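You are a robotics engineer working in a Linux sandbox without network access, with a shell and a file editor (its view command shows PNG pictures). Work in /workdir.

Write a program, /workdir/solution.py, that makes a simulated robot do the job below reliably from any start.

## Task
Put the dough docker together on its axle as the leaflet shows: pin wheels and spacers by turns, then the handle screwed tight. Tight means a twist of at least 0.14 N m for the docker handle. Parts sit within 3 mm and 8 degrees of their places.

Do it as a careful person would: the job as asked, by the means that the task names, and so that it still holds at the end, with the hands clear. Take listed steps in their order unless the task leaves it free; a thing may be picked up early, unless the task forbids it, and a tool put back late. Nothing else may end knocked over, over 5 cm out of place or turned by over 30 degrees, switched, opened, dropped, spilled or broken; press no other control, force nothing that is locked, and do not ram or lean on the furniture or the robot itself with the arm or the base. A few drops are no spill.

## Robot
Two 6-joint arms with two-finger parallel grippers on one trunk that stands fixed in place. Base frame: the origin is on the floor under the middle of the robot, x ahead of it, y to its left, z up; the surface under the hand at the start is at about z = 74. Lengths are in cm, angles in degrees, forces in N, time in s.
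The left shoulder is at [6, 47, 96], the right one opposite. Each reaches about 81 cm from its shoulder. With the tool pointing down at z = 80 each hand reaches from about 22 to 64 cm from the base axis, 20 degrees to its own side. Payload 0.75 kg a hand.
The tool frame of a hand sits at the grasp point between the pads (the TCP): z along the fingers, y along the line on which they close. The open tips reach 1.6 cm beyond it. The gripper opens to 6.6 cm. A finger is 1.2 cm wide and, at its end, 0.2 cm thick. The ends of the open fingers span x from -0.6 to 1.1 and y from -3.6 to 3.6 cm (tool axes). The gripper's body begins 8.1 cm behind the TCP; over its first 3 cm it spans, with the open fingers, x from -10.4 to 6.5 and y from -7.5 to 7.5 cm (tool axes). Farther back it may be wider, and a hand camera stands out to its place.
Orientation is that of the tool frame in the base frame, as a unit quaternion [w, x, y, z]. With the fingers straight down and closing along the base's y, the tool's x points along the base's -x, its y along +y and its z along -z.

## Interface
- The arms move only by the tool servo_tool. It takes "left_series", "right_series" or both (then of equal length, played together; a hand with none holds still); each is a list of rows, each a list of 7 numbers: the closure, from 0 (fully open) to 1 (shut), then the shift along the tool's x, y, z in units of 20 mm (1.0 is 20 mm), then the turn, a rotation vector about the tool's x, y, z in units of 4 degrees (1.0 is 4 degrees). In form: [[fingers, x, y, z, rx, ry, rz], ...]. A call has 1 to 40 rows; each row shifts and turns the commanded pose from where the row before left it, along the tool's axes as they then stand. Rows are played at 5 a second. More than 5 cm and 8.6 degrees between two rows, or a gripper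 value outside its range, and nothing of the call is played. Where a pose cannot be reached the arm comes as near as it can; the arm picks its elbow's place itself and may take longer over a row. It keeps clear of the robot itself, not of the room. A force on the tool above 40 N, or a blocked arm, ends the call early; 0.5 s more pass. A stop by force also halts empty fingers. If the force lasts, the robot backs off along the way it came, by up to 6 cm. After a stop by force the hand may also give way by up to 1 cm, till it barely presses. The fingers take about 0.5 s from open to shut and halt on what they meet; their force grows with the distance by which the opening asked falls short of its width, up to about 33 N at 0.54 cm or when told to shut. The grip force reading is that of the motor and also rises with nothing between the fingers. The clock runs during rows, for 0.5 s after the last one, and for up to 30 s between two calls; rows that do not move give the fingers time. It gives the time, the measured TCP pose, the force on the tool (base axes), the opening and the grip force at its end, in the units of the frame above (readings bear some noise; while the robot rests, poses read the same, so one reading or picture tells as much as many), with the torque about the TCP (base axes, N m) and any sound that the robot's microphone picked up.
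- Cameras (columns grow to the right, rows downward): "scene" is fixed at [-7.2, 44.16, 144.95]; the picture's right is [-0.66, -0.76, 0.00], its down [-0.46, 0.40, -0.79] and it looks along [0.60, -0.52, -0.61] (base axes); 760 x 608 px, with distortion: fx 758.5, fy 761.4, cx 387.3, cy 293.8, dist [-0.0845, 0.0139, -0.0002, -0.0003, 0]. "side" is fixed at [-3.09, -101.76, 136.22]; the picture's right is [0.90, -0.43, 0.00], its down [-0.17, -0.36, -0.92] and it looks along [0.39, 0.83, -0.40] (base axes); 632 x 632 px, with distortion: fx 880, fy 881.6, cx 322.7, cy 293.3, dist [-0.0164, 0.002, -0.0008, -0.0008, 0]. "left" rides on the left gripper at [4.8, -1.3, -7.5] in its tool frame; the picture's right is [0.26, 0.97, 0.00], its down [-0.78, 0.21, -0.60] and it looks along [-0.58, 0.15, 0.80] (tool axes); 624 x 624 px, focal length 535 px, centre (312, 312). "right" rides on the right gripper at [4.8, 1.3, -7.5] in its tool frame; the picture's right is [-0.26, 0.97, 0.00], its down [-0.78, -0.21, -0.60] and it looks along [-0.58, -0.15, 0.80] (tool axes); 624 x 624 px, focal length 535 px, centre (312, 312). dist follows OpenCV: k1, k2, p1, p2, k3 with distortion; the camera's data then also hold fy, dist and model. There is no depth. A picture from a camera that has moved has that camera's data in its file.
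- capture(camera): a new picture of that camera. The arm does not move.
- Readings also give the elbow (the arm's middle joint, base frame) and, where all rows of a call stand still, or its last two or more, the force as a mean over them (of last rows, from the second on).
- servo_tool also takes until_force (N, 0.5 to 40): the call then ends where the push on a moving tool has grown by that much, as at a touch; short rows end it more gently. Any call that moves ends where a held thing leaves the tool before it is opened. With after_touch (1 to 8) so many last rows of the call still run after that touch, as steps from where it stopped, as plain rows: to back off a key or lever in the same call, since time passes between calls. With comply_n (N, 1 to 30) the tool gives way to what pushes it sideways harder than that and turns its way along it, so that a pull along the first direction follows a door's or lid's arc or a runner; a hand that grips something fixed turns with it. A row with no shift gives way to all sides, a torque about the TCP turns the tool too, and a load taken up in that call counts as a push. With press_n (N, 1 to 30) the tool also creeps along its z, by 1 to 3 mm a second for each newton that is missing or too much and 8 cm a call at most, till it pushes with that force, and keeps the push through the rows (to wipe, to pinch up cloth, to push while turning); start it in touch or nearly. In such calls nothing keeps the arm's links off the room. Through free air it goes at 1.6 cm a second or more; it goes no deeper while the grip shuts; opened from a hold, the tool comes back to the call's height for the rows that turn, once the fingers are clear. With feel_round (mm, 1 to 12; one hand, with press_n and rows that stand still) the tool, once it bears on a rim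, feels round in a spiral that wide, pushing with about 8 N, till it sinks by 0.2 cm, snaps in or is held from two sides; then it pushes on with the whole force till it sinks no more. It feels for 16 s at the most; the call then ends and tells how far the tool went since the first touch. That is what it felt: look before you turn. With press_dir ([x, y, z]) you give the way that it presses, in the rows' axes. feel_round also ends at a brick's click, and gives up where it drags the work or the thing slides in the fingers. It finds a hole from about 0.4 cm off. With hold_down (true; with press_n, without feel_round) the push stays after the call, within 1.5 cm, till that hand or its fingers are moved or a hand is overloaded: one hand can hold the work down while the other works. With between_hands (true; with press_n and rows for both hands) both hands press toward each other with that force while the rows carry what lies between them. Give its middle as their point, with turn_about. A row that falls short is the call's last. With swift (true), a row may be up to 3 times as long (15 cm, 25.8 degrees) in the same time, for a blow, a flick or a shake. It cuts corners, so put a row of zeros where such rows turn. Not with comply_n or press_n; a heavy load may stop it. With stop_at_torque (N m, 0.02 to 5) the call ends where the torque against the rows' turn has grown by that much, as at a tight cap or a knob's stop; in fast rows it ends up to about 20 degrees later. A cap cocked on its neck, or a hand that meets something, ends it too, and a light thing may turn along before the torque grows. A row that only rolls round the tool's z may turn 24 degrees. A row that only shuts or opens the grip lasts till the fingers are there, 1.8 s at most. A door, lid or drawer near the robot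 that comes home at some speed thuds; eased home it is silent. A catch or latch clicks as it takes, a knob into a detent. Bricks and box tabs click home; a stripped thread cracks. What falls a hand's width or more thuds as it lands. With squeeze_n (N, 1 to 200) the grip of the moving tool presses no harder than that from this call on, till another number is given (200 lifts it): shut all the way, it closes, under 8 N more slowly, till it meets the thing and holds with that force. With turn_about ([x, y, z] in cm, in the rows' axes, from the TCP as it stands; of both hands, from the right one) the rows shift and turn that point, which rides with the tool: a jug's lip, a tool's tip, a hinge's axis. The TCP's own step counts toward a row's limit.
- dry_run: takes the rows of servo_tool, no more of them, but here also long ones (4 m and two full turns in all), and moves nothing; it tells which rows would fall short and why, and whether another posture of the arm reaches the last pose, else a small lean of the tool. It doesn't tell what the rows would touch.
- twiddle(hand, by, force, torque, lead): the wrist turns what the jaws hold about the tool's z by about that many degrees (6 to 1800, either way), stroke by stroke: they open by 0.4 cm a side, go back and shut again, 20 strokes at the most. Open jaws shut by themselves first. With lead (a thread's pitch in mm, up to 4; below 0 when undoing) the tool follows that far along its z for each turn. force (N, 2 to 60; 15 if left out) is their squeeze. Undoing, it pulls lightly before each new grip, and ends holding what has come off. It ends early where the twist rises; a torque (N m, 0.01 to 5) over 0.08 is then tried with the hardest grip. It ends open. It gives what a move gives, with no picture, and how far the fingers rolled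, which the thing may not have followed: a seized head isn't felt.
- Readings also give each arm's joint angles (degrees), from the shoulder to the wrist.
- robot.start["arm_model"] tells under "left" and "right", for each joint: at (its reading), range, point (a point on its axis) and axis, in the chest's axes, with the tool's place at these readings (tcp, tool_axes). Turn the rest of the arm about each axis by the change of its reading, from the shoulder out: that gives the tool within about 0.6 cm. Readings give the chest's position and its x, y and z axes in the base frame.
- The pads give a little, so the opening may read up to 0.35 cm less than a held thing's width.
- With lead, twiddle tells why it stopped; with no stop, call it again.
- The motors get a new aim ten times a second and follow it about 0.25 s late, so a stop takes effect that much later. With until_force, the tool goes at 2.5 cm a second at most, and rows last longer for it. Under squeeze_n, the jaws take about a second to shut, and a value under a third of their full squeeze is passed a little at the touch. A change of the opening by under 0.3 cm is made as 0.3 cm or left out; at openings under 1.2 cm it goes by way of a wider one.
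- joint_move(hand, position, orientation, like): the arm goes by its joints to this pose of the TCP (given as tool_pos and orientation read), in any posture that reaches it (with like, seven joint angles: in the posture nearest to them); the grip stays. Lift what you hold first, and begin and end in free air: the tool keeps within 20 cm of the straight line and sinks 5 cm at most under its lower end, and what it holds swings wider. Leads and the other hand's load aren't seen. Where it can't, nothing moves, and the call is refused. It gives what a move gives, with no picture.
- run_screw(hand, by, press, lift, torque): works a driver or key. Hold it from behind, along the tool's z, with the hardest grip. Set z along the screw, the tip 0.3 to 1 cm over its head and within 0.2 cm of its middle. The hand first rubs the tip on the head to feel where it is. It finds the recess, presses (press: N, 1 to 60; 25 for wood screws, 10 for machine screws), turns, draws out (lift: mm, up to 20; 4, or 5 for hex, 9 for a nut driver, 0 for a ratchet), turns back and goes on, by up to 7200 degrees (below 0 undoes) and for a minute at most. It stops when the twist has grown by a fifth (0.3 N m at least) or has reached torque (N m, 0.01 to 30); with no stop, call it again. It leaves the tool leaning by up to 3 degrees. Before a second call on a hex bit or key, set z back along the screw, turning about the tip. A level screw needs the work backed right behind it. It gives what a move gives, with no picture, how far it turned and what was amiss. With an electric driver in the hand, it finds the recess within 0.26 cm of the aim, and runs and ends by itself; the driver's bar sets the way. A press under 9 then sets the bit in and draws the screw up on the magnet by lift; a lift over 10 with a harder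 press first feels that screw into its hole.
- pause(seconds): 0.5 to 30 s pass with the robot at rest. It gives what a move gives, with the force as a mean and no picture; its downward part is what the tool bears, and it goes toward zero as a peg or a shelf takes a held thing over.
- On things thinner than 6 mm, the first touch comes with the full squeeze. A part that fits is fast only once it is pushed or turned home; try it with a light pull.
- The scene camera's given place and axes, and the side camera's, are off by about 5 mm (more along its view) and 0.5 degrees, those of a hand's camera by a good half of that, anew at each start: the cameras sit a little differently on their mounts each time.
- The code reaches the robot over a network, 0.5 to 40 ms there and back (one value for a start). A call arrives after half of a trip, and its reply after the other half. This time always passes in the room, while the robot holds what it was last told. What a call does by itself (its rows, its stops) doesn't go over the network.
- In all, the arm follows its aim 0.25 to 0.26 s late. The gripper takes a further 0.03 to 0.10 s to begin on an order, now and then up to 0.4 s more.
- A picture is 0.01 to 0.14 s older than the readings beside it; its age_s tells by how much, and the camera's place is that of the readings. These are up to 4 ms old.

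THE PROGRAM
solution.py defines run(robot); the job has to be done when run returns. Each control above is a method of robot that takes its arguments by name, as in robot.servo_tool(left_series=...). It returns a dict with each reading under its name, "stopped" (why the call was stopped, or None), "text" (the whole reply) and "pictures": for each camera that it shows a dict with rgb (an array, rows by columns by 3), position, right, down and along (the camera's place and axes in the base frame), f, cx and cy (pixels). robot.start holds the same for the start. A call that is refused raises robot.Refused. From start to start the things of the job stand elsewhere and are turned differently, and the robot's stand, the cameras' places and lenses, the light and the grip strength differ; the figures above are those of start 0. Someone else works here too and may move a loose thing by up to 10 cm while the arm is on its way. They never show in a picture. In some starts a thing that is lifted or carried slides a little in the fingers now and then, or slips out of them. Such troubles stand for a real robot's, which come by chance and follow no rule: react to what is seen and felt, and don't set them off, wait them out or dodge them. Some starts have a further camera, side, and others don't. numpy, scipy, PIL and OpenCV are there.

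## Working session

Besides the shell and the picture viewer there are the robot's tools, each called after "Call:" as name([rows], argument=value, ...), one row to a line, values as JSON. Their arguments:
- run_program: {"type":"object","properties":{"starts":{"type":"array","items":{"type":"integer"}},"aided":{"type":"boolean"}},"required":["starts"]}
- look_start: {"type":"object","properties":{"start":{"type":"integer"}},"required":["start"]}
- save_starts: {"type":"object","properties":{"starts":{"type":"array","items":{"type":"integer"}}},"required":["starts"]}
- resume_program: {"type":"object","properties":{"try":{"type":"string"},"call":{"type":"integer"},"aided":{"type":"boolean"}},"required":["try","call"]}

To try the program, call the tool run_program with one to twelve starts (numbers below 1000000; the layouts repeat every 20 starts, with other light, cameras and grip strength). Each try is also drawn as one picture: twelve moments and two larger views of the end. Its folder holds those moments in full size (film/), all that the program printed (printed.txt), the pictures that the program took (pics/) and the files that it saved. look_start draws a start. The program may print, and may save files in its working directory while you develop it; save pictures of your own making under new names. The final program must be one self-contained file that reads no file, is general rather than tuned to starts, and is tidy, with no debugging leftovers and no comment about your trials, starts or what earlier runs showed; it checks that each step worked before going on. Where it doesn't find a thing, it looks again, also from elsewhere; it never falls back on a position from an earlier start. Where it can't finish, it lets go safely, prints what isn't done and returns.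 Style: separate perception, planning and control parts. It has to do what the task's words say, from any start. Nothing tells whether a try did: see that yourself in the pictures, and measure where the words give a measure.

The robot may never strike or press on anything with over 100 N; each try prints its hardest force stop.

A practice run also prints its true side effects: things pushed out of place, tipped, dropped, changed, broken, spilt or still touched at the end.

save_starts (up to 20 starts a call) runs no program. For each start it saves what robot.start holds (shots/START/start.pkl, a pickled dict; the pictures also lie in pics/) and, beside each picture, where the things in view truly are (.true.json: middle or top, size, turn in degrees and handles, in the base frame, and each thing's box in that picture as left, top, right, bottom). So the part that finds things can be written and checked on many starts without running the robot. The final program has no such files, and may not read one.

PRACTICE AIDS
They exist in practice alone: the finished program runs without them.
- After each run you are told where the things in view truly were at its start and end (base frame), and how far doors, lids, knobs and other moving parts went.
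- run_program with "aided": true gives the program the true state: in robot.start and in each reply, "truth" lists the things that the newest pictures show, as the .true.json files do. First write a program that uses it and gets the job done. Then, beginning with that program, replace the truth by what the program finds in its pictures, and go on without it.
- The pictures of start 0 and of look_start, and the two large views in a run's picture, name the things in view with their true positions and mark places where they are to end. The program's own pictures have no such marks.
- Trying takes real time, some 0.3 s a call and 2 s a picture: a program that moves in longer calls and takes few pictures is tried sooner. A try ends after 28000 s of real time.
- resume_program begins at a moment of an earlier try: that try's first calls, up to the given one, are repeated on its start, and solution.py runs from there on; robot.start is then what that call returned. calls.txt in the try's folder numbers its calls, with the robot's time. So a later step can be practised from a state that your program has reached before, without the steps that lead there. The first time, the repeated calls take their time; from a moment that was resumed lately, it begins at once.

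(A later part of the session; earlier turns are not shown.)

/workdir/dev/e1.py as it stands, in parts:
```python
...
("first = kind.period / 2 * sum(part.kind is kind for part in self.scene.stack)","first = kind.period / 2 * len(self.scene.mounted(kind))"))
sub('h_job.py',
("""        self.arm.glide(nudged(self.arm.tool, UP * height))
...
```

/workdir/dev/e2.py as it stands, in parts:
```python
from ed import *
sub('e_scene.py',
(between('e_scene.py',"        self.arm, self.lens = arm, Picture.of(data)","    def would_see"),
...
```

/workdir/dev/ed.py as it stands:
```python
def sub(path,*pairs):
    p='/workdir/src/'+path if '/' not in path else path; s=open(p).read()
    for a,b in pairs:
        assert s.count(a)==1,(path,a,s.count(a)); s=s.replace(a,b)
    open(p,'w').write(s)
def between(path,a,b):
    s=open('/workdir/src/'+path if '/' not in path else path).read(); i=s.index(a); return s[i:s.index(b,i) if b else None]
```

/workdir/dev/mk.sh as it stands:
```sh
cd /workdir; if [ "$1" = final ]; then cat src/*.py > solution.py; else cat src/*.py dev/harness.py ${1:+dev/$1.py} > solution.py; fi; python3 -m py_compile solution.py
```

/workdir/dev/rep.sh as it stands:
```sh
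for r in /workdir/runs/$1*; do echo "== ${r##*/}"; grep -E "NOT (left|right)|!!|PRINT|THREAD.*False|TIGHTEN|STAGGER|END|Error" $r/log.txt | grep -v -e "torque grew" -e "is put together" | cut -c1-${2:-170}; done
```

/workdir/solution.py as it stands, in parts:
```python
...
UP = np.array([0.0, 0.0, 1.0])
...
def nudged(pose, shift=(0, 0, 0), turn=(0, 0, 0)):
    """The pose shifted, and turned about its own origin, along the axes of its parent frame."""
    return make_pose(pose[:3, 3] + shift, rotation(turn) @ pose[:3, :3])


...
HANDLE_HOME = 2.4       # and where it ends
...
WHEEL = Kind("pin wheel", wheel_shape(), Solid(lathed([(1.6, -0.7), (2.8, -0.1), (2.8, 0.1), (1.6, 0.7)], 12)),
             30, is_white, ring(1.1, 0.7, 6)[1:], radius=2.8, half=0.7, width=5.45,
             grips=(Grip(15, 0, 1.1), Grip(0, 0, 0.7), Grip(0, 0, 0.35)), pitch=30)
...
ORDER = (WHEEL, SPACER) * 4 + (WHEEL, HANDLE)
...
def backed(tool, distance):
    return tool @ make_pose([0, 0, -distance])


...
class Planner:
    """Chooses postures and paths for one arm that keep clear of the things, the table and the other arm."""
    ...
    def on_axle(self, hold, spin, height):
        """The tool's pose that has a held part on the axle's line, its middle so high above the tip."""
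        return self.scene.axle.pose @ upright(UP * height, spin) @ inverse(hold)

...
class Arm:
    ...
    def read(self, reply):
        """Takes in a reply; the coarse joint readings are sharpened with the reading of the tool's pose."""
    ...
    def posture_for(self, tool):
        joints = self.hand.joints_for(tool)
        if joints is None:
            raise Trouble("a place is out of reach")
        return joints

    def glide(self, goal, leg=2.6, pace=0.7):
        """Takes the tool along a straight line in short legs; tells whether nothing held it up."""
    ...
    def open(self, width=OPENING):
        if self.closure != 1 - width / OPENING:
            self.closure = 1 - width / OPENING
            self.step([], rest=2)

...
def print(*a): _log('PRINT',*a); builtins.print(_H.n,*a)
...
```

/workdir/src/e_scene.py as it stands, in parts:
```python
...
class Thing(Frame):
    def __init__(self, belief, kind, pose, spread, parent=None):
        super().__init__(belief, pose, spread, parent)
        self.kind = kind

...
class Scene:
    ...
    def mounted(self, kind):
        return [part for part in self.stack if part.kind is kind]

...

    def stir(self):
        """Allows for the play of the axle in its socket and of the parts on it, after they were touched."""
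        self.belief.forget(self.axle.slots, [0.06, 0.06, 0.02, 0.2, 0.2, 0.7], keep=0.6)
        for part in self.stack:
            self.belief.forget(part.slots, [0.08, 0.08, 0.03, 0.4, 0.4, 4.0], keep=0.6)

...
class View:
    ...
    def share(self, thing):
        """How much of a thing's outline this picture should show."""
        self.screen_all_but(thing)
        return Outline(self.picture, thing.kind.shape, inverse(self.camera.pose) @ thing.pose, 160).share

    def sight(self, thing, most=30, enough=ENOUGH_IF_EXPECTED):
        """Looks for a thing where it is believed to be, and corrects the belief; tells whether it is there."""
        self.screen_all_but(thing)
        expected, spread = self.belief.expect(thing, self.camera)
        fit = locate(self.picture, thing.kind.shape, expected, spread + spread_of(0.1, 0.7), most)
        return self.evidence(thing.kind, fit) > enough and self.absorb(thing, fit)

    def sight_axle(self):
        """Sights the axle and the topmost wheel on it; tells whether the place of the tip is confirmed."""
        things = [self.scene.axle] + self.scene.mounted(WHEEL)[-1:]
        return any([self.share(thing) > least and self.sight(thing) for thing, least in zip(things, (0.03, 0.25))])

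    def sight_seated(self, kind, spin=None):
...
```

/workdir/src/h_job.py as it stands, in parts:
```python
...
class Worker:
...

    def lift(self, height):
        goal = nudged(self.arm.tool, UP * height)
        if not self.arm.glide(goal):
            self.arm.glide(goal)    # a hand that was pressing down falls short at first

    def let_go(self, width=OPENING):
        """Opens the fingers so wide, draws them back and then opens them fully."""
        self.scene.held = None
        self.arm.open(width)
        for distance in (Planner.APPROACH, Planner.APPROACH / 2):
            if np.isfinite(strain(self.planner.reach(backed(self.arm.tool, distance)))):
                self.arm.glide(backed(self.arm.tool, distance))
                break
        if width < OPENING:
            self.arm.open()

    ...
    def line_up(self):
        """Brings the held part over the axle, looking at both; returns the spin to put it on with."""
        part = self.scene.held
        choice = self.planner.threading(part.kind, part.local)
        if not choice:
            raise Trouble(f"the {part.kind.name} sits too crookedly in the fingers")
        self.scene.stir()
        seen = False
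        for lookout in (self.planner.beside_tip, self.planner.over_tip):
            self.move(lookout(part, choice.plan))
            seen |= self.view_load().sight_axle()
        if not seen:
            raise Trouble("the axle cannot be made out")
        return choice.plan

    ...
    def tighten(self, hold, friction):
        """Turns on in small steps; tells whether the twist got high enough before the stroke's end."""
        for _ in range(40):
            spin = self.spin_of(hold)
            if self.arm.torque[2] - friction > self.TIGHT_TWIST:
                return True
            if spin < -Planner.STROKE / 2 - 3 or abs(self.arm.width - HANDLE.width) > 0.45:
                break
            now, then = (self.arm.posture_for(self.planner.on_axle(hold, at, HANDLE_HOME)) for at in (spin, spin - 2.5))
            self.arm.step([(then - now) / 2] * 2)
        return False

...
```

Call:
run_program(starts=[212,213,214,215,216,217,218,219,220,221,222,224], aided=true)

```text
start 212: the program ran to its end; ended at 530 s after 336 calls; force stops 0; side effects: none; picture: runs/021_start212/film.png
truly, at the start (base frame, cm): pin wheel middle [30.7, -1.7, 76.7], turned -108.0 degrees; spacer middle [31.4, -41.6, 76.5], turned 14.0 degrees; pin wheel middle [39.1, -4.4, 76.7], turned -97.0 degrees; spacer middle [33.2, -49.4, 76.5], turned 14.0 degrees; pin wheel middle [47.4, -7.0, 76.7], turned -86.0 degrees; spacer middle [38.6, -39.8, 76.5], turned 14.0 degrees; pin wheel middle [37.7, 5.7, 76.7], turned -75.0 degrees; spacer middle [40.5, -47.6, 76.5], turned 14.0 degrees; pin wheel middle [46.0, 3.1, 76.7], turned -64.0 degrees; docker handle middle [47.8, -41.7, 79.8], turned -76.0 degrees; docker axle middle [45.5, -25.5, 84.9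], turned -90.0 degrees; peg board middle [40.5, 0.0, 75.4], turned -108.0 degrees; peg board middle [40.1, -43.6, 75.4], turned -76.0 degrees; docker leaflet middle [78.1, -36.5, 87.3], turned -84.0 degrees
truly, at the end (base frame, cm): pin wheel middle [30.7, -1.7, 76.7], turned -108.0 degrees; spacer middle [31.3, -41.6, 76.5], turned 14.0 degrees; pin wheel middle [39.0, -4.4, 76.7], turned -97.0 degrees; spacer middle [33.2, -49.3, 76.5], turned 14.0 degrees; pin wheel middle [45.4, -25.5, 87.9], turned -90.0 degrees; spacer middle [45.5, -25.4, 86.7], turned 92.0 degrees; pin wheel middle [45.4, -25.4, 83.1], turned -119.0 degrees; spacer middle [45.4, -25.5, 84.3], turned -118.0 degrees; pin wheel middle [45.4, -25.5, 85.5], turned -73.0 degrees; docker handle middle [47.8, -41.7, 79.8], turned -76.0 degrees; peg board middle [40.1, -43.6, 75.4], turned -76.0 degrees; docker axle middle [45.5, -25.5, 84.9], turned -90.0 degrees
42 RIMMED
64 RIMMED
112 Trying again, as JOLT -11.0.
171 Trying again, as JOLT 12.1.
259 Trying again, as JOLT 13.6.
321 Trying again, as JOLT -6.9.

start 213: the program ran to its end; ended at 533 s after 326 calls; force stops 0; side effects: none; picture: runs/021_start213/film.png
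truly, at the start (base frame, cm): pin wheel middle [28.7, 4.5, 76.7], turned -116.0 degrees; spacer middle [31.3, -38.9, 76.5], turned 11.0 degrees; pin wheel middle [36.6, 0.7, 76.7], turned -105.0 degrees; spacer middle [32.8, -46.8, 76.5], turned 11.0 degrees; pin wheel middle [44.6, -3.2, 76.7], turned -94.0 degrees; spacer middle [38.6, -37.5, 76.5], turned 11.0 degrees; pin wheel middle [36.7, 10.9, 76.7], turned -83.0 degrees; spacer middle [40.1, -45.4, 76.5], turned 11.0 degrees; pin wheel middle [44.6, 7.0, 76.7], turned -72.0 degrees; docker handle middle [47.7, -39.8, 79.8], turned -79.0 degrees; peg board middle [38.6, 4.8, 75.4], turned -116.0 degrees; docker axle middle [35.5, -20.5, 84.9], turned -90.0 degrees
truly, at the end (base frame, cm): pin wheel middle [28.7, 4.4, 76.7], turned -115.0 degrees; spacer middle [31.2, -38.9, 76.5], turned 11.0 degrees; pin wheel middle [35.5, -20.6, 87.9], turned -119.0 degrees; spacer middle [35.5, -20.6, 86.7], turned 156.0 degrees; pin wheel middle [44.6, -3.2, 76.7], turned -93.0 degrees; spacer middle [38.5, -37.6, 76.5], turned 10.0 degrees; pin wheel middle [35.5, -20.5, 85.5], turned -103.0 degrees; spacer middle [35.5, -20.5, 84.3], turned 50.0 degrees; pin wheel middle [35.5, -20.5, 83.1], turned -120.0 degrees; docker handle middle [47.6, -39.8, 79.8], turned -79.0 degrees; peg board middle [39.8, -41.3, 75.4], turned -79.0 degrees; docker axle middle [35.5, -20.5, 84.9], turned -90.0 degrees
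38 RIMMED
60 RIMMED
107 Trying again, as JOLT 6.7.
165 Trying again, as JOLT -9.5.
255 Trying again, as JOLT 10.9.
310 Trying again, as JOLT 11.5.

start 214: the program ran to its end; ended at 553 s after 330 calls; force stops 0; side effects: none; picture: runs/021_start214/film.png
truly, at the start (base frame, cm): pin wheel middle [34.4, -4.2, 76.7], turned -98.0 degrees; spacer middle [39.4, -35.8, 76.5], turned -16.0 degrees; pin wheel middle [43.1, -5.4, 76.7], turned -87.0 degrees; spacer middle [37.2, -43.5, 76.5], turned -16.0 degrees; pin wheel middle [51.8, -6.7, 76.7], turned -76.0 degrees; spacer middle [46.6, -37.9, 76.5], turned -16.0 degrees; pin wheel middle [40.0, 4.3, 76.7], turned -65.0 degrees; spacer middle [44.4, -45.6, 76.5], turned -16.0 degrees; pin wheel middle [48.7, 3.1, 76.7], turned -54.0 degrees; docker handle middle [53.7, -44.1, 79.8], turned -106.0 degrees; peg board middle [43.7, -0.9, 75.4], turned -98.0 degrees; docker axle middle [45.5, -20.5, 84.9], turned -90.0 degrees; peg board middle [46.0, -41.9, 75.4], turned -106.0 degrees
truly, at the end (base frame, cm): pin wheel middle [45.5, -20.6, 87.9], turned -90.0 degrees; spacer middle [45.5, -20.6, 84.3], turned -58.0 degrees; pin wheel middle [43.2, -5.5, 76.7], turned -83.0 degrees; spacer middle [37.2, -43.5, 76.5], turned -16.0 degrees; pin wheel middle [45.6, -20.6, 85.5], turned -76.0 degrees; spacer middle [45.5, -20.6, 86.7], turned 29.0 degrees; pin wheel middle [39.8, -2.2, 75.9], turned -6.0 degrees; spacer middle [44.4, -45.5, 76.5], turned -16.0 degrees; pin wheel middle [45.6, -20.5, 83.1], turned -90.0 degrees; docker handle middle [53.7, -44.1, 79.8], turned -106.0 degrees; peg board middle [46.0, -41.9, 75.4], turned -106.0 degrees; docker axle middle [45.5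, -20.6, 84.9], turned -90.0 degrees
43 RIMMED
62 RIMMED
74 Trying again, as the part is not between the fingers.
122 Trying again, as JOLT -9.1.
179 Trying again, as JOLT -9.2.
266 Trying again, as JOLT -9.7.
316 Trying again, as JOLT -8.9.

start 215: the program ran to its end; ended at 478 s after 299 calls; force stops 0; side effects: none; picture: runs/021_start215/film.png
truly, at the start (base frame, cm): pin wheel middle [31.2, 3.5, 76.7], turned -82.0 degrees; spacer middle [38.3, -27.4, 76.5], turned -10.0 degrees; pin wheel middle [39.9, 4.8, 76.7], turned -71.0 degrees; spacer middle [36.9, -35.3, 76.5], turned -10.0 degrees; pin wheel middle [48.6, 6.1, 76.7], turned -60.0 degrees; spacer middle [45.7, -28.8, 76.5], turned -10.0 degrees; pin wheel middle [34.2, 13.3, 76.7], turned -49.0 degrees; spacer middle [44.3, -36.6, 76.5], turned -10.0 degrees; pin wheel middle [42.9, 14.6, 76.7], turned -38.0 degrees; docker handle middle [53.4, -34.2, 79.8], turned -100.0 degrees; docker axle middle [45.5, -15.5, 84.9], turned -90.0 degrees; peg board middle [39.2, 9.4, 75.4], turned -82.0 degrees; peg board middle [45.5, -32.8, 75.4], turned -100.0 degrees
truly, at the end (base frame, cm): pin wheel middle [45.5, -15.5, 85.5], turned -117.0 degrees; spacer middle [38.2, -27.4, 76.5], turned -11.0 degrees; pin wheel middle [39.7, 4.5, 76.7], turned -71.0 degrees; spacer middle [45.5, -15.5, 86.7], turned -72.0 degrees; pin wheel middle [45.5, -15.5, 87.9], turned -60.0 degrees; spacer middle [45.5, -15.5, 84.3], turned -24.0 degrees; pin wheel middle [45.5, -15.5, 83.1], turned -63.0 degrees; spacer middle [44.3, -36.6, 76.5], turned -10.0 degrees; pin wheel middle [42.8, 14.2, 76.7], turned -38.0 degrees; docker handle middle [53.3, -34.2, 79.8], turned -100.0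 degrees; peg board middle [45.4, -32.8, 75.4], turned -100.0 degrees; docker axle middle [45.5, -15.5, 84.9], turned -90.0 degrees
42 RIMMED
63 RIMMED
106 Trying again, as JOLT -12.6.
163 Trying again, as JOLT -11.5.
244 Trying again, as JOLT -10.0.
286 Trying again, as JOLT 9.9.

start 216: the program ran to its end; ended at 523 s after 327 calls; force stops 0; side effects: none; picture: runs/021_start216/film.png
truly, at the start (base frame, cm): pin wheel middle [29.1, 16.1, 76.7], turned -112.0 degrees; spacer middle [30.3, -17.2, 76.5], turned 16.0 degrees; pin wheel middle [37.2, 12.8, 76.7], turned -101.0 degrees; spacer middle [32.6, -24.9, 76.5], turned 16.0 degrees; pin wheel middle [45.4, 9.6, 76.7], turned -90.0 degrees; spacer middle [37.5, -15.1, 76.5], turned 16.0 degrees; pin wheel middle [36.6, 23.0, 76.7], turned -79.0 degrees; spacer middle [39.8, -22.8, 76.5], turned 16.0 degrees; pin wheel middle [44.7, 19.7, 76.7], turned -68.0 degrees; docker handle middle [46.8, -16.5, 79.8], turned -74.0 degrees; docker axle middle [35.5, -0.5, 84.9], turned -90.0 degrees; peg board middle [39.2, -18.8, 75.4], turned -74.0 degrees; peg board middle [38.9, 17.1, 75.4], turned -112.0 degrees; docker leaflet middle [70.3, -1.8, 87.3], turned -94.0 degrees
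truly, at the end (base frame, cm): pin wheel middle [35.4, -0.5, 83.1], turned -119.0 degrees; spacer middle [35.5, -0.5, 84.3], turned 50.0 degrees; pin wheel middle [37.3, 12.7, 76.7], turned -100.0 degrees; spacer middle [32.5, -24.8, 76.5], turned 16.0 degrees; pin wheel middle [35.5, -0.5, 85.5], turned -135.0 degrees; spacer middle [35.5, -0.5, 86.7], turned 11.0 degrees; pin wheel middle [36.5, 22.9, 76.7], turned -78.0 degrees; spacer middle [39.7, -22.7, 76.5], turned 16.0 degrees; pin wheel middle [35.5, -0.5, 87.9], turned -91.0 degrees; docker handle middle [46.8, -16.6, 79.8], turned -74.0 degrees; peg board middle [39.1, -18.8, 75.4], turned -74.0 degrees; peg board middle [38.9, 17.0, 75.4], turned -111.0 degrees
37 RIMMED
64 RIMMED
107 Trying again, as JOLT -10.7.
170 Trying again, as JOLT 11.6.
261 Trying again, as JOLT 9.5.
314 Trying again, as JOLT -11.0.

start 217: the program ran to its end; ended at 526 s after 348 calls; force stops 0; side effects: none; picture: runs/021_start217/film.png
truly, at the start (base frame, cm): pin wheel middle [40.9, 4.0, 76.7], turned -75.0 degrees; spacer middle [35.0, -28.3, 76.5], turned 23.0 degrees; pin wheel middle [49.4, 6.3, 76.7], turned -64.0 degrees; spacer middle [38.1, -35.7, 76.5], turned 23.0 degrees; pin wheel middle [57.9, 8.6, 76.7], turned -53.0 degrees; spacer middle [41.9, -25.5, 76.5], turned 23.0 degrees; pin wheel middle [42.8, 14.0, 76.7], turned -42.0 degrees; spacer middle [45.0, -32.9, 76.5], turned 23.0 degrees; pin wheel middle [51.3, 16.3, 76.7], turned -31.0 degrees; docker handle middle [51.3, -25.9, 79.8], turned -67.0 degrees; docker axle middle [45.5, -10.5, 84.9], turned -90.0 degrees; peg board middle [48.2, 10.7, 75.4], turned -75.0 degrees; peg board middle [43.9, -29.0,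 75.4], turned -67.0 degrees
truly, at the end (base frame, cm): pin wheel middle [45.5, -10.6, 85.5], turned -103.0 degrees; spacer middle [35.0, -28.3, 76.5], turned 22.0 degrees; pin wheel middle [45.5, -10.5, 83.1], turned -59.0 degrees; spacer middle [45.5, -10.5, 84.3], turned -130.0 degrees; pin wheel middle [57.7, 8.3, 76.7], turned -53.0 degrees; spacer middle [45.5, -10.6, 86.7], turned -37.0 degrees; pin wheel middle [45.5, -10.5, 87.9], turned -91.0 degrees; spacer middle [44.9, -32.8, 76.5], turned 23.0 degrees; pin wheel middle [51.2, 16.0, 76.7], turned -31.0 degrees; docker handle middle [51.3, -25.9, 79.8], turned -68.0 degrees; peg board middle [43.9, -29.0, 75.4], turned -68.0 degrees
40 RIMMED
62 RIMMED
115 Trying again, as JOLT -5.8.
131 Trying again, as the spacer is no longer where it was.
190 Trying again, as JOLT 8.5.
282 Trying again, as JOLT -9.6.
335 Trying again, as JOLT -14.0.

start 218: the program ran to its end; ended at 639 s after 375 calls; force stops 0; side effects: none; picture: runs/021_start218/film.png
truly, at the start (base frame, cm): pin wheel middle [38.7, 12.5, 76.7], turned -103.0 degrees; spacer middle [32.3, -23.9, 76.5], turned 20.0 degrees; pin wheel middle [47.2, 10.6, 76.7], turned -92.0 degrees; spacer middle [35.0, -31.4, 76.5], turned 20.0 degrees; pin wheel middle [55.8, 8.7, 76.7], turned -81.0 degrees; spacer middle [39.3, -21.4, 76.5], turned 20.0 degrees; pin wheel middle [44.9, 20.5, 76.7], turned -70.0 degrees; spacer middle [42.0, -28.9, 76.5], turned 20.0 degrees; pin wheel middle [53.5, 18.6, 76.7], turned -59.0 degrees; docker handle middle [48.7, -22.2, 79.8], turned -70.0 degrees; docker axle middle [45.5, -5.5, 84.9], turned -90.0 degrees; peg board middle [41.2, -25.0, 75.4], turned -70.0 degrees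; peg board middle [48.2, 15.1, 75.4], turned -103.0 degrees
truly, at the end (base frame, cm): pin wheel middle [37.8, 9.8, 76.0], turned 57.0 degrees; spacer middle [45.5, -5.6, 86.7], turned -37.0 degrees; pin wheel middle [45.5, -5.6, 85.5], turned -75.0 degrees; spacer middle [35.0, -31.5, 76.5], turned 20.0 degrees; pin wheel middle [45.6, -5.5, 83.1], turned -89.0 degrees; spacer middle [45.5, -5.5, 84.3], turned 87.0 degrees; pin wheel middle [44.9, 20.5, 76.7], turned -69.0 degrees; spacer middle [42.0, -28.8, 76.5], turned 23.0 degrees; pin wheel middle [45.5, -5.5, 87.9], turned -121.0 degrees; docker handle middle [48.7, -22.3, 79.8], turned -70.0 degrees; peg board middle [41.2, -25.0, 75.4], turned -70.0 degrees
40 RIMMED
61 RIMMED
75 Trying again, as the part is not between the fingers.
91 Trying again, as the part is not between the fingers.
144 Trying again, as JOLT -5.7.
178 Trying again, as the spacer had to be set down for a better grip.
220 Trying again, as JOLT 6.4.
305 Trying again, as JOLT 7.6.
358 Trying again, as JOLT 7.8.

start 219: the program ran to its end; ended at 592 s after 366 calls; force stops 0; side effects: none; picture: runs/021_start219/film.png
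truly, at the start (base frame, cm): pin wheel middle [37.1, 5.1, 76.7], turned -84.0 degrees; spacer middle [31.2, -34.0, 76.5], turned 15.0 degrees; pin wheel middle [45.9, 6.1, 76.7], turned -73.0 degrees; spacer middle [33.2, -41.8, 76.5], turned 15.0 degrees; pin wheel middle [54.6, 7.1, 76.7], turned -62.0 degrees; spacer middle [38.5, -32.2, 76.5], turned 15.0 degrees; pin wheel middle [40.5, 14.8, 76.7], turned -51.0 degrees; spacer middle [40.5, -39.9, 76.5], turned 15.0 degrees; pin wheel middle [49.2, 15.8, 76.7], turned -40.0 degrees; docker handle middle [47.7, -33.9, 79.8], turned -75.0 degrees; docker axle middle [40.5, -10.5, 84.9], turned -90.0 degrees; peg board middle [45.4, 10.7, 75.4], turned -84.0 degrees; peg board middle [40.0, -35.9, 75.4], turned -75.0 degrees; docker leaflet middle [73.1, -14.3, 87.3], turned -85.0 degrees
truly, at the end (base frame, cm): pin wheel middle [40.5, -10.5, 85.5], turned -104.0 degrees; spacer middle [31.2, -34.0, 76.5], turned 15.0 degrees; pin wheel middle [40.5, -10.5, 83.1], turned -59.0 degrees; spacer middle [33.2, -41.8, 76.5], turned 15.0 degrees; pin wheel middle [40.5, -10.5, 87.9], turned -90.0 degrees; spacer middle [40.5, -10.5, 86.7], turned 90.0 degrees; pin wheel middle [40.4, 14.5, 76.7], turned -51.0 degrees; spacer middle [40.5, -10.4, 84.3], turned -54.0 degrees; pin wheel middle [49.2, 15.5, 76.7], turned -40.0 degrees; docker handle middle [47.7, -33.9, 79.8], turned -75.0 degrees; peg board middle [40.0, -35.9, 75.4], turned -75.0 degrees; docker axle middle [40.5, -10.5, 84.9], turned -90.0 degrees
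45 RIMMED
68 RIMMED
122 Trying again, as JOLT -5.5.
149 Trying again, as the part is not between the fingers.
207 Trying again, as JOLT 9.9.
288 Trying again, as JOLT -10.8.
351 Trying again, as JOLT -8.2.

start 220: the program ran to its end; ended at 533 s after 342 calls; force stops 0; side effects: none; picture: runs/021_start220/film.png
truly, at the start (base frame, cm): pin wheel middle [38.5, 14.0, 76.7], turned -96.0 degrees; spacer middle [48.1, -23.4, 76.5], turned -10.0 degrees; pin wheel middle [47.3, 13.2, 76.7], turned -85.0 degrees; spacer middle [46.6, -31.3, 76.5], turned -10.0 degrees; pin wheel middle [56.1, 12.3, 76.7], turned -74.0 degrees; spacer middle [55.4, -24.8, 76.5], turned -10.0 degrees; pin wheel middle [43.8, 22.8, 76.7], turned -63.0 degrees; spacer middle [54.0, -32.6, 76.5], turned -10.0 degrees; pin wheel middle [52.6, 21.9, 76.7], turned -52.0 degrees; docker handle middle [63.1, -30.2, 79.8], turned -100.0 degrees; docker axle middle [50.5, -5.5, 84.9], turned -90.0 degrees; peg board middle [47.8, 17.8, 75.4], turned -96.0 degrees; peg board middle [55.2, -28.8, 75.4], turned -100.0 degrees
truly, at the end (base frame, cm): pin wheel middle [50.5, -5.5, 83.1], turned -120.0 degrees; spacer middle [50.5, -5.5, 86.7], turned -22.0 degrees; pin wheel middle [50.5, -5.5, 87.9], turned -180.0 degrees; spacer middle [50.3, -42.5, 75.1], turned -123.0 degrees; pin wheel middle [50.5, -5.5, 85.5], turned -133.0 degrees; spacer middle [50.6, -5.5, 84.3], turned 4.0 degrees; pin wheel middle [43.8, 22.8, 76.7], turned -63.0 degrees; spacer middle [54.1, -32.6, 76.5], turned 12.0 degrees; pin wheel middle [52.6, 21.9, 76.7], turned -52.0 degrees; docker handle middle [63.0, -30.2, 79.8], turned -100.0 degrees; peg board middle [55.2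, -28.8, 75.4], turned -100.0 degrees; peg board middle [47.7, 17.8, 75.4], turned -96.0 degrees
47 RIMMED
69 RIMMED
116 Trying again, as JOLT 10.8.
178 Trying again, as JOLT -11.6.
273 Trying again, as JOLT -8.4.
328 Trying again, as JOLT 9.6.

start 221: the program ran to its end; ended at 508 s after 326 calls; force stops 0; side effects: none; picture: runs/021_start221/film.png
truly, at the start (base frame, cm): pin wheel middle [30.8, 4.9, 76.7], turned -87.0 degrees; spacer middle [32.5, -27.3, 76.5], turned -12.0 degrees; pin wheel middle [39.6, 5.4, 76.7], turned -76.0 degrees; spacer middle [30.9, -35.1, 76.5], turned -12.0 degrees; pin wheel middle [48.4, 5.9, 76.7], turned -65.0 degrees; spacer middle [39.9, -28.8, 76.5], turned -12.0 degrees; pin wheel middle [34.7, 14.4, 76.7], turned -54.0 degrees; spacer middle [38.3, -36.6, 76.5], turned -12.0 degrees; pin wheel middle [43.5, 14.8, 76.7], turned -43.0 degrees; docker handle middle [47.4, -34.4, 79.8], turned -102.0 degrees; docker axle middle [45.5, -15.5, 84.9], turned -90.0 degrees; peg board middle [39.3, 10.0, 75.4], turned -87.0 degrees; peg board middle [39.6, -32.8, 75.4], turned -102.0 degrees
truly, at the end (base frame, cm): pin wheel middle [30.7, 4.8, 76.7], turned -87.0 degrees; spacer middle [32.6, -27.2, 76.5], turned -20.0 degrees; pin wheel middle [45.5, -15.4, 85.5], turned -104.0 degrees; spacer middle [45.5, -15.5, 86.7], turned 93.0 degrees; pin wheel middle [45.5, -15.5, 87.9], turned -58.0 degrees; spacer middle [45.5, -15.4, 84.3], turned 63.0 degrees; pin wheel middle [45.5, -15.5, 83.1], turned -91.0 degrees; spacer middle [38.3, -36.5, 76.5], turned -15.0 degrees; pin wheel middle [43.4, 14.7, 76.7], turned -43.0 degrees; docker handle middle [47.4, -34.3, 79.8], turned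 -102.0 degrees; peg board middle [39.6, -32.6, 75.4], turned -102.0 degrees; docker axle middle [45.5, -15.5, 84.9], turned -90.0 degrees
41 RIMMED
61 RIMMED
109 Trying again, as JOLT 8.5.
166 Trying again, as JOLT -13.1.
260 Trying again, as JOLT 6.3.
312 Trying again, as JOLT -6.5.

start 222: the program ran to its end; ended at 564 s after 339 calls; force stops 0; side effects: none; picture: runs/021_start222/film.png
truly, at the start (base frame, cm): pin wheel middle [28.8, 7.5, 76.7], turned -64.0 degrees; spacer middle [26.7, -24.9, 76.5], turned 6.0 degrees; pin wheel middle [36.7, 11.4, 76.7], turned -53.0 degrees; spacer middle [27.6, -32.9, 76.5], turned 6.0 degrees; pin wheel middle [44.6, 15.3, 76.7], turned -42.0 degrees; spacer middle [34.2, -24.2, 76.5], turned 6.0 degrees; pin wheel middle [28.7, 17.7, 76.7], turned -31.0 degrees; spacer middle [35.0, -32.1, 76.5], turned 6.0 degrees; pin wheel middle [36.6, 21.6, 76.7], turned -20.0 degrees; docker handle middle [43.1, -27.3, 79.8], turned -84.0 degrees; docker axle middle [35.5, -10.5, 84.9], turned -90.0 degrees; peg board middle [34.7, 15.5, 75.4], turned -64.0 degrees; peg board middle [35.1, -28.1, 75.4], turned -84.0 degrees; docker leaflet middle [65.3, -13.6, 87.3], turned -101.0 degrees
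truly, at the end (base frame, cm): pin wheel middle [35.5, -10.5, 85.5], turned -76.0 degrees; spacer middle [35.5, -10.5, 84.3], turned -158.0 degrees; pin wheel middle [35.5, -10.5, 87.9], turned -62.0 degrees; spacer middle [27.4, -32.9, 76.5], turned 6.0 degrees; pin wheel middle [44.6, 15.3, 76.7], turned -41.0 degrees; spacer middle [35.5, -10.5, 86.7], turned 81.0 degrees; pin wheel middle [35.5, -10.5, 83.1], turned -31.0 degrees; spacer middle [34.8, -32.1, 76.5], turned 16.0 degrees; pin wheel middle [36.5, 21.5, 76.7], turned -19.0 degrees; docker handle middle [42.9, -27.3, 79.8], turned -84.0 degrees; peg board middle [35.0, -28.2, 75.4], turned -84.0 degrees; peg board middle [34.6, 15.4, 75.4], turned -63.0 degrees; docker axle middle [35.5, -10.5, 84.9], turned -90.0 degrees
39 RIMMED
59 RIMMED
103 Trying again, as JOLT -13.6.
168 Trying again, as JOLT -12.3.
264 Trying again, as JOLT -8.6.
325 Trying again, as JOLT 5.8.

start 224: the program ran to its end; ended at 493 s after 329 calls; force stops 0; side effects: none; picture: runs/021_start224/film.png
truly, at the start (base frame, cm): pin wheel middle [29.2, 12.1, 76.7], turned -83.0 degrees; spacer middle [36.7, -15.2, 76.5], turned -4.0 degrees; pin wheel middle [37.9, 13.2, 76.7], turned -72.0 degrees; spacer middle [36.2, -23.2, 76.5], turned -4.0 degrees; pin wheel middle [46.6, 14.2, 76.7], turned -61.0 degrees; spacer middle [44.2, -15.7, 76.5], turned -4.0 degrees; pin wheel middle [32.4, 21.8, 76.7], turned -50.0 degrees; spacer middle [43.7, -23.7, 76.5], turned -4.0 degrees; pin wheel middle [41.2, 22.8, 76.7], turned -39.0 degrees; docker handle middle [52.5, -20.2, 79.8], turned -94.0 degrees; docker axle middle [40.5, -0.5, 84.9], turned -90.0 degrees; peg board middle [37.4,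 17.7, 75.4], turned -83.0 degrees; peg board middle [44.5, -19.7, 75.4], turned -94.0 degrees
truly, at the end (base frame, cm): pin wheel middle [40.5, -0.5, 83.1], turned -90.0 degrees; spacer middle [36.8, -14.7, 76.5], turned -3.0 degrees; pin wheel middle [40.5, -0.5, 85.5], turned -75.0 degrees; spacer middle [36.0, -22.6, 76.5], turned -5.0 degrees; pin wheel middle [40.5, -0.5, 87.9], turned -90.0 degrees; spacer middle [40.5, -0.6, 84.3], turned 13.0 degrees; pin wheel middle [32.5, 21.7, 76.7], turned -50.0 degrees; spacer middle [40.5, -0.5, 86.7], turned 23.0 degrees; pin wheel middle [41.2, 22.8, 76.7], turned -39.0 degrees; docker handle middle [52.3, -20.0, 79.8], turned -95.0 degrees; peg board middle [37.4, 17.7, 75.4], turned -83.0 degrees; peg board middle [44.3, -19.3, 75.4], turned -95.0 degrees
40 RIMMED
57 RIMMED
107 Trying again, as JOLT 10.9.
170 Trying again, as JOLT -8.9.
261 Trying again, as JOLT -8.6.
315 Trying again, as JOLT -10.3.
```

```bash
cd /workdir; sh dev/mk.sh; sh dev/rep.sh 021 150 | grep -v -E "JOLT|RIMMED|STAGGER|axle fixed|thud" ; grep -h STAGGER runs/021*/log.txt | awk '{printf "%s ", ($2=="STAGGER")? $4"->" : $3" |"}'
```

```text
== 021_start212
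336 END robot time 529.7 real 801 cpu 78 pics 72
== 021_start213
32   !! ["stopped in row 5 (right hand): the force on the tool changed by as much as was asked; the commanded pose now lies on the row's line, as far 
326 END robot time 532.9 real 828 cpu 93 pics 69
== 021_start214
38   !! ["stopped in row 5 (right hand): the force on the tool changed by as much as was asked; the commanded pose now lies on the row's line, as far 
57   !! ["stopped in row 5 (right hand): the force on the tool changed by as much as was asked; the commanded pose now lies on the row's line, as far 
74   !! ['stopped in row 5 (right hand): the held thing left the tool; the commanded pose is now the measured one']
74 PRINT Trying again, as the part is not between the fingers.
79    NOT right pin wheel fixed 0.12 sh 0.92 ev 0.18 [ 45.49 -19.81  83.03] lean 0.0 yaw 0.6 TRUE [43.2, -5.5, 76.7] -83.0 0
96    NOT right pin wheel held 0.58 sh 0.99 ev 0.73 [ 45.51 -19.91  97.89] lean 0.4 yaw -29.6 TRUE [45.4, -20.6, 98.0] -90.0 1
96    NOT right pin wheel held 0.58 sh 0.99 ev 0.73 [ 45.51 -19.91  97.89] lean 0.4 yaw -29.6 TRUE [45.4, -20.6, 98.0] -90.0 1
330 END robot time 552.6 real 882 cpu 122 pics 75
== 021_start215
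8    NOT right handle loose 0.13 sh 1.00 ev 0.13 [ 34.72 -22.97  79.9 ] lean 3.6 yaw 79.9 TRUE [53.4, -34.2, 79.8] -100.0 0
37   !! ["stopped in row 5 (right hand): the force on the tool changed by as much as was asked; the commanded pose now lies on the row's line, as far 
58   !! ["stopped in row 5 (right hand): the force on the tool changed by as much as was asked; the commanded pose now lies on the row's line, as far 
246    NOT right pin wheel fixed 0.28 sh 0.76 ev 0.40 [ 45.96 -15.53  85.45] lean 0.2 yaw -15.7 TRUE [45.4, -15.5, 85.5] -117.0 0
299 END robot time 477.6 real 754 cpu 87 pics 68
== 021_start216
59   !! ["stopped in row 5 (right hand): the force on the tool changed by as much as was asked; the commanded pose now lies on the row's line, as far 
327 END robot time 522.6 real 797 cpu 84 pics 69
== 021_start217
35   !! ["stopped in row 5 (right hand): the force on the tool changed by as much as was asked; the commanded pose now lies on the row's line, as far 
131    NOT right spacer loose -0.01 sh 1.00 ev -0.01 [ 43.12 -46.04  74.44] lean 1.0 yaw -0.0 TRUE [36.4, -46.2, 74.5] -83.0 180
131 PRINT Trying again, as the spacer is no longer where it was.
133    NOT right spacer fixed 0.23 sh 0.61 ev 0.23 [ 46.06 -10.83  84.24] lean 0.1 yaw -0.5 TRUE [41.9, -25.5, 76.5] 22.0 0
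348 END robot time 525.6 real 808 cpu 75 pics 78
== 021_start218
35   !! ["stopped in row 5 (right hand): the force on the tool changed by as much as was asked; the commanded pose now lies on the row's line, as far 
75   !! ['stopped in row 5 (right hand): the held thing left the tool; the commanded pose is now the measured one']
75 PRINT Trying again, as the part is not between the fingers.
79    NOT right pin wheel fixed 0.14 sh 0.92 ev 0.14 [45.13 -5.04 83.04] lean 0.0 yaw 0.2 TRUE [47.2, 10.5, 76.7] -91.0 0
91   !! ['stopped in row 5 (left hand): the held thing left the tool; the commanded pose is now the measured one']
91 PRINT Trying again, as the part is not between the fingers.
96    NOT left pin wheel fixed 0.16 sh 0.90 ev 0.22 [45.28 -5.11 83.03] lean 0.0 yaw 0.1 TRUE [47.2, 10.5, 76.7] -91.0 0
178 PRINT Trying again, as the spacer had to be set down for a better grip.
180    NOT right spacer fixed 0.19 sh 0.62 ev 0.19 [45.29 -5.19 84.25] lean 0.0 yaw -0.0 TRUE [37.7, -0.9, 74.5] 87.0 0
375 END robot time 638.8 real 955 cpu 116 pics 85
== 021_start219
70    NOT right handle loose 0.35 sh 0.87 ev 0.50 [ 47.85 -33.44  79.65] lean 0.5 yaw 14.3 TRUE [47.7, -33.9, 79.8] -75.0 0
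149 PRINT Trying again, as the part is not between the fingers.
154    NOT right spacer fixed 0.22 sh 0.62 ev 0.22 [ 40.41 -10.16  84.26] lean 0.0 yaw 90.7 TRUE [38.5, -32.2, 76.5] 15.0 0
366 END robot time 591.5 real 852 cpu 72 pics 81
== 021_start220
42   !! ["stopped in row 5 (right hand): the force on the tool changed by as much as was asked; the commanded pose now lies on the row's line, as far 
342 END robot time 532.6 real 802 cpu 73 pics 74
== 021_start221
35   !! ["stopped in row 5 (right hand): the force on the tool changed by as much as was asked; the commanded pose now lies on the row's line, as far 
56   !! ["stopped in row 5 (right hand): the force on the tool changed by as much as was asked; the commanded pose now lies on the row's line, as far 
326 END robot time 507.8 real 796 cpu 83 pics 70
== 021_start222
34   !! ["stopped in row 5 (right hand): the force on the tool changed by as much as was asked; the commanded pose now lies on the row's line, as far 
53   !! ["stopped in row 5 (right hand): the force on the tool changed by as much as was asked; the commanded pose now lies on the row's line, as far 
339 END robot time 564.5 real 835 cpu 74 pics 69
== 021_start224
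329 END robot time 492.8 real 756 cpu 72 pics 69
-11.3-> 0.8 | 11.1-> 0.3 | 12.5-> 2.6 | -5.5-> 0.1 | 8.4-> 0.5 | -8.5-> -0.4 | 11.2-> 2.0 | 8.9-> 0.3 | -9.0-> -0.1 | -9.3-> 0.4 | -10.5-> -0.8 | -8.5-> -0.4 | -11.6-> -1.0 | -12.2-> -2.2 | 9.3-> 0.4 | -10.6-> -0.6 | 7.3-> 0.8 | 10.6-> -0.2 | -9.9-> -1.1 | -4.3-> -0.5 | 6.4-> 0.7 | -9.8-> 2.1 | -13.1-> -0.7 | -4.4-> -0.5 | 4.4-> 0.8 | 5.0-> -0.5 | 5.5-> -0.4 | -3.6-> 2.1 | 11.4-> 0.8 | -8.6-> 1.3 | -7.6-> -0.0 | 8.8-> 0.2 | -11.8-> 0.0 | -7.9-> 1.8 | 9.7-> -0.1 | 9.0-> 2.6 | -9.3-> -0.7 | 6.4-> 0.1 | -6.0-> 2.1 | -12.8-> -0.7 | -12.2-> 0.0 | -6.6-> 0.1 | 4.4-> -1.5 | 12.5-> 1.0 | -7.5-> -0.2 | -7.4-> 0.2 | -8.0-> 0.3 | 
```

```bash
cd /workdir && grep -E "PICK.*spacer" runs/021*/log.txt | grep -E "lean (8|9)[0-9]\." | cut -c15-150; grep -E "spacer" runs/021_start220/log.txt | grep -E "add|PICK|NOT|PRINT" | cut -c1-170
```

```text
212/log.txt:46 PICK right spacer [ 34.25 -30.46  75.12] lean 90.3 yaw -169.9 pitch 49 turn 44 tool 43 tcp [-0.79  0.21  1.25] real 164
212/log.txt:128 PICK right spacer [ 33.37 -30.9   75.14] lean 89.2 yaw 93.8 pitch 49 turn 54 tool 40 tcp [-0.51  0.    0.78] real 332
218/log.txt:161 PICK right spacer [ 47.32 -37.66  75.07] lean 90.9 yaw -132.8 pitch 52 turn -3 tool 38 tcp [-0.56  0.    0.75] real 490
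219/log.txt:49 PICK right spacer [ 31.6  -12.32  75.12] lean 83.8 yaw 94.3 pitch 45 turn 44 tool 39 tcp [-0.46  0.    0.82] real 180
219/log.txt:140 PICK right spacer [ 49.29 -47.8   75.23] lean 90.4 yaw -169.5 pitch 131 turn -163 tool 43 tcp [-0.79 -0.21 -1.25] real 3
219/log.txt:163 PICK right spacer [ 58.44 -36.36  75.27] lean 91.6 yaw -120.3 pitch 135 turn -133 tool 43 tcp [-0.46  0.   -0.82] real 4
6    add spacer  [ 47.09 -22.89  75.79] lean 2.2 yaw -0.4 TRUE [48.1, -23.4, 76.5] -10.0 0
6    add spacer  [ 54.43 -24.46  75.95] lean 2.3 yaw -0.2 TRUE [55.4, -24.8, 76.5] -10.0 0
25    add spacer  [ 53.63 -32.83  76.38] lean 1.6 yaw -0.3 TRUE [54.0, -32.6, 76.5] -10.0 0
25    add spacer  [ 46.21 -31.42  76.21] lean 1.0 yaw 0.3 TRUE [46.6, -31.3, 76.5] -10.0 0
31 PICK right spacer [ 53.5  -32.88  76.53] lean 0.9 yaw -0.3 pitch 45 turn 103 tool 44 tcp [ 0.23 -0.39  0.82] real 141
49    add spacer  [ 53.68 -32.82  76.4 ] lean 1.8 yaw 0.2 TRUE [54.1, -32.6, 76.5] 12.0 0
51 PICK right spacer [ 46.11 -31.47  76.44] lean 0.9 yaw 0.3 pitch 45 turn 144 tool 44 tcp [ 0.44 -0.12  0.82] real 195
71    add spacer  [ 49.55 -42.54  76.06] lean 92.4 yaw -94.4 TRUE [50.3, -42.5, 75.1] -123.0 90
130 PICK right spacer [ 54.98 -24.91  76.5 ] lean 1.0 yaw -0.2 pitch 15 turn 6 tool 16 tcp [0.01 0.01 0.94] real 363
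230 PICK right spacer [ 47.65 -23.55  76.46] lean 1.2 yaw -0.4 pitch 15 turn 30 tool 16 tcp [0.01 0.01 0.94] real 564
```

```bash
cd /workdir; for s in 214:34:43 215:33:42 222:30:39 221:31:41; do IFS=: read a b c <<< $s; echo == $a; awk -v b=$b -v c=$c '$1>=b && $1<=c' runs/021_start$a/log.txt | grep -v loose | cut -c1-150; done
```

```text
== 214
34    shut 2.31
35    glide True [-0.13  0.08 -0.11  0.46  0.12  0.48] F [ 3.5 -0.8 -2.1] w 2.31
36    see right spacer held 0.71 sh 0.90 ev 0.86 [ 44.58 -44.91  78.72] lean 0.2 yaw 0.8 TRUE [44.3, -45.6, 78.9] -15.0 0
38   !! ["stopped in row 5 (right hand): the force on the tool changed by as much as was asked; the commanded pose now lies on the row's line, as far 
39    glide False [ 0.1   0.06  1.04  0.47  0.1  -0.01] F [0.1 0.6 1. ] w 2.31
42    glide True [ 0.01 -0.03 -0.03  0.14 -0.03 -0.09] F [ 0.3  0.4 -2.3] w 3.81
43 PUTDOWN [ 46.59 -48.09  80.38] tool 46
43 PRINT RIMMED
43    path right [[38, -45, 97]] [  3.  -6. 114.  -1.  73.   6.]
== 215
33    shut 2.32
34    glide True [-0.05  0.05 -0.1   0.08  0.16  0.15] F [ 2.8  0.5 -2.4] w 2.32
35    see right spacer held 0.84 sh 0.94 ev 0.99 [ 44.36 -36.58  78.75] lean 0.2 yaw 0.4 TRUE [44.1, -36.6, 78.9] -10.0 0
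37   !! ["stopped in row 5 (right hand): the force on the tool changed by as much as was asked; the commanded pose now lies on the row's line, as far 
38    glide False [ 0.13  0.05  0.91  0.44 -0.09 -0.13] F [ 0.3 -1.  -0.3] w 2.32
41    glide True [-0.07 -0.03 -0.05  0.17  0.12  0.24] F [-1.   0.9 -0.7] w 3.8
42 PUTDOWN [ 46.23 -39.72  80.14] tool 46
42 PRINT RIMMED
42    path right [[37, -39, 97]] [ 15.  -5. 114.  -3.  71.   4.]
== 222
30    shut 2.29
31    glide True [-0.09  0.05  0.2   0.08 -0.16 -0.04] F [ 2.8  0.4 -2.1] w 2.29
32    see right spacer held 0.84 sh 0.91 ev 0.96 [ 34.17 -32.08  79.05] lean 0.2 yaw 0.1 TRUE [34.8, -32.2, 79.2] 9.0 0
34   !! ["stopped in row 5 (right hand): the force on the tool changed by as much as was asked; the commanded pose now lies on the row's line, as far 
35    glide True [ 0.06  0.08  0.7   0.7   0.16 -0.02] F [-1.6  0.4  1.4] w 2.22
36    settle 1 False [ 0.09  0.08  0.94  0.89  0.42 -0.58]
38    glide False [-1.7   0.99 -2.35 -0.69  1.04  0.51] F [-0.8  0.  -2.6] w 3.81
39 PUTDOWN [ 35.22 -33.45  77.61] tool 46
39 PRINT RIMMED
39    path right [[26, -35, 97]] [ 31. -21. 129.  -1.  69.   6.]
== 221
31    shut 2.24
32    glide True [-0.01  0.03 -0.02  0.03 -0.06 -0.27] F [ 2.4  2.8 -2.9] w 2.24
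33    see right spacer held 0.83 sh 0.81 ev 0.98 [ 32.38 -27.54  78.86] lean 2.3 yaw -0.6 TRUE [32.6, -27.3, 79.0] -13.0 2
35   !! ["stopped in row 5 (right hand): the force on the tool changed by as much as was asked; the commanded pose now lies on the row's line, as far 
36    glide True [ 0.01 -0.07  0.68 -0.51 -0.08 -0.02] F [ 0.6  1.1 -1. ] w 2.16
37    settle 1 False [ 0.02 -0.06  0.94 -0.57 -0.04  0.21]
40    glide True [-0.08 -0.12 -0.08 -0.13  0.    0.19] F [-1.  -0.9 -2.6] w 3.86
41 PUTDOWN [ 32.41 -23.94  79.88] tool 46
41 PRINT RIMMED
41    path right [[24, -28, 97]] [ 46. -15. 124.   1.  69.   2.]
```

```bash
cd /workdir/dev && cat > e3.py <<'EOF'
from ed import *
sub('e_scene.py',
("    def stir(self):\n","    def stir(self, spin=4.0):\n"),
("[0.08, 0.08, 0.03, 0.4, 0.4, 4.0]","[0.08, 0.08, 0.03, 0.4, 0.4, spin]"),
("""        things = [self.scene.axle] + self.scene.mounted(WHEEL)[-1:]
        return any([self.share(thing) > least and self.sight(thing) for thing, least in zip(things, (0.03, 0.25))])
""","""        seen = self.share(self.scene.axle) > 0.03 and self.sight(self.scene.axle)
        for wheel in self.scene.mounted(WHEEL)[-1:]:
            seen |= self.share(wheel) > 0.25 and self.sight(wheel, 90)
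        return seen
"""))
sub('h_job.py',
(between('h_job.py',"    def lift(self, height):","    def let_go"),
'''    def retreat(self, tool):
        """Glides clear of what the hand was at. A hand that was pressing on it falls short at first."""
        if not self.arm.glide(tool):
            self.arm.glide(tool)

    def lift(self, height):
        self.retreat(nudged(self.arm.tool, UP * height))

'''),
("                self.arm.glide(backed(self.arm.tool, distance))\n","                self.retreat(backed(self.arm.tool, distance))\n"),
("""        self.scene.stir()
        kind = ORDER[self.step]
""","""        self.scene.stir(spin=8.0)
        kind = ORDER[self.step]
"""),
("        for _ in range(40):\n","        for _ in range(Planner.STROKE):\n"),
("""            now, then = (self.arm.posture_for(self.planner.on_axle(hold, at, HANDLE_HOME)) for at in (spin, spin - 2.5))
""","""            tools = [self.planner.on_axle(hold, spin - turn, HANDLE_HOME) for turn in (0, 1.6)]
            now, then = map(self.arm.posture_for, tools)
"""))
EOF
python3 e3.py; cd ..; sh dev/mk.sh final; awk 'length>120 {print FILENAME": "FNR": "length": "$0}' src/*.py; python3 -m pyflakes solution.py 2>&1 | head; python3 -m pycodestyle --max-line-length=120 solution.py 2>&1 | head -3; python3 - <<'EOF'
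import ast,re,collections
s=open('/workdir/solution.py').read(); t=ast.parse(s); words=collections.Counter(re.findall(r'\w+',re.sub(r'""".*?"""','',s,flags=re.S)))
for n in ast.walk(t):
    if isinstance(n,(ast.FunctionDef,ast.ClassDef)) and words[n.name]<2: print('unused',n.name)
    if isinstance(n,ast.Name) and isinstance(n.ctx,ast.Store) and words[n.id]<2: print('unused',n.id)
    if isinstance(n,ast.Attribute) and isinstance(n.ctx,ast.Store) and words[n.attr]<2: print('unused',n.attr)
print([n.name for n in ast.walk(t) if isinstance(n,(ast.FunctionDef,ast.ClassDef)) and not ast.get_docstring(n) and n.end_lineno-n.lineno>3 and n.name!='__init__'])
EOF
```

```text
src/b_shapes.py: 118: 124:     solids = block(2.57, 2.57, plate, socket), block(3.95, 3.95, -AXLE_LENGTH, plate), block(1.12, 6.15, -AXLE_LENGTH, tabs)
src/b_shapes.py: 198: 131:         return Prism(1.3, 0.5, -self.half, self.half) if self is HANDLE else Prism(self.radius, self.radius, -self.half, self.half)
src/e_scene.py: 36: 121:         return min((TABLE_HEIGHT, BOARD_HEIGHT, BOARD_HEIGHT + COLLAR_RISE), key=lambda level: abs(level - lowest - 0.1))
src/e_scene.py: 209: 122:         """Takes in a fit. Its size, and so its distance, is less sure than the rest, and a round thing's turn is void."""
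src/f_planning.py: 98: 123:         return self.hand.joints_for(tool, np.array([sense * swing, 20, 80, 0, 60, sense * wrap(swing - heading_of(tool))]))
src/f_planning.py: 108: 121:         """The least gap between the arm, with its load, and all but the spared thing. Low fingers may near the table."""
src/f_planning.py: 262: 123:                    key=lambda tool: self.camera.would_see(apply(inverse(tool), tip), part) - strain(self.reach(tool)) / 10)
python3.13: No module named pyflakes
python3.13: No module named pycodestyle
unused lean
unused run
unused limits
['rotation_vector', 'wheel_shape', 'Kind', 'Thing', 'run', 'forget', 'note', 'add', 'screen_all_but', 'balls', 'best_grasp', 'call', 'posture_for', 'travel', 'outcome']
```

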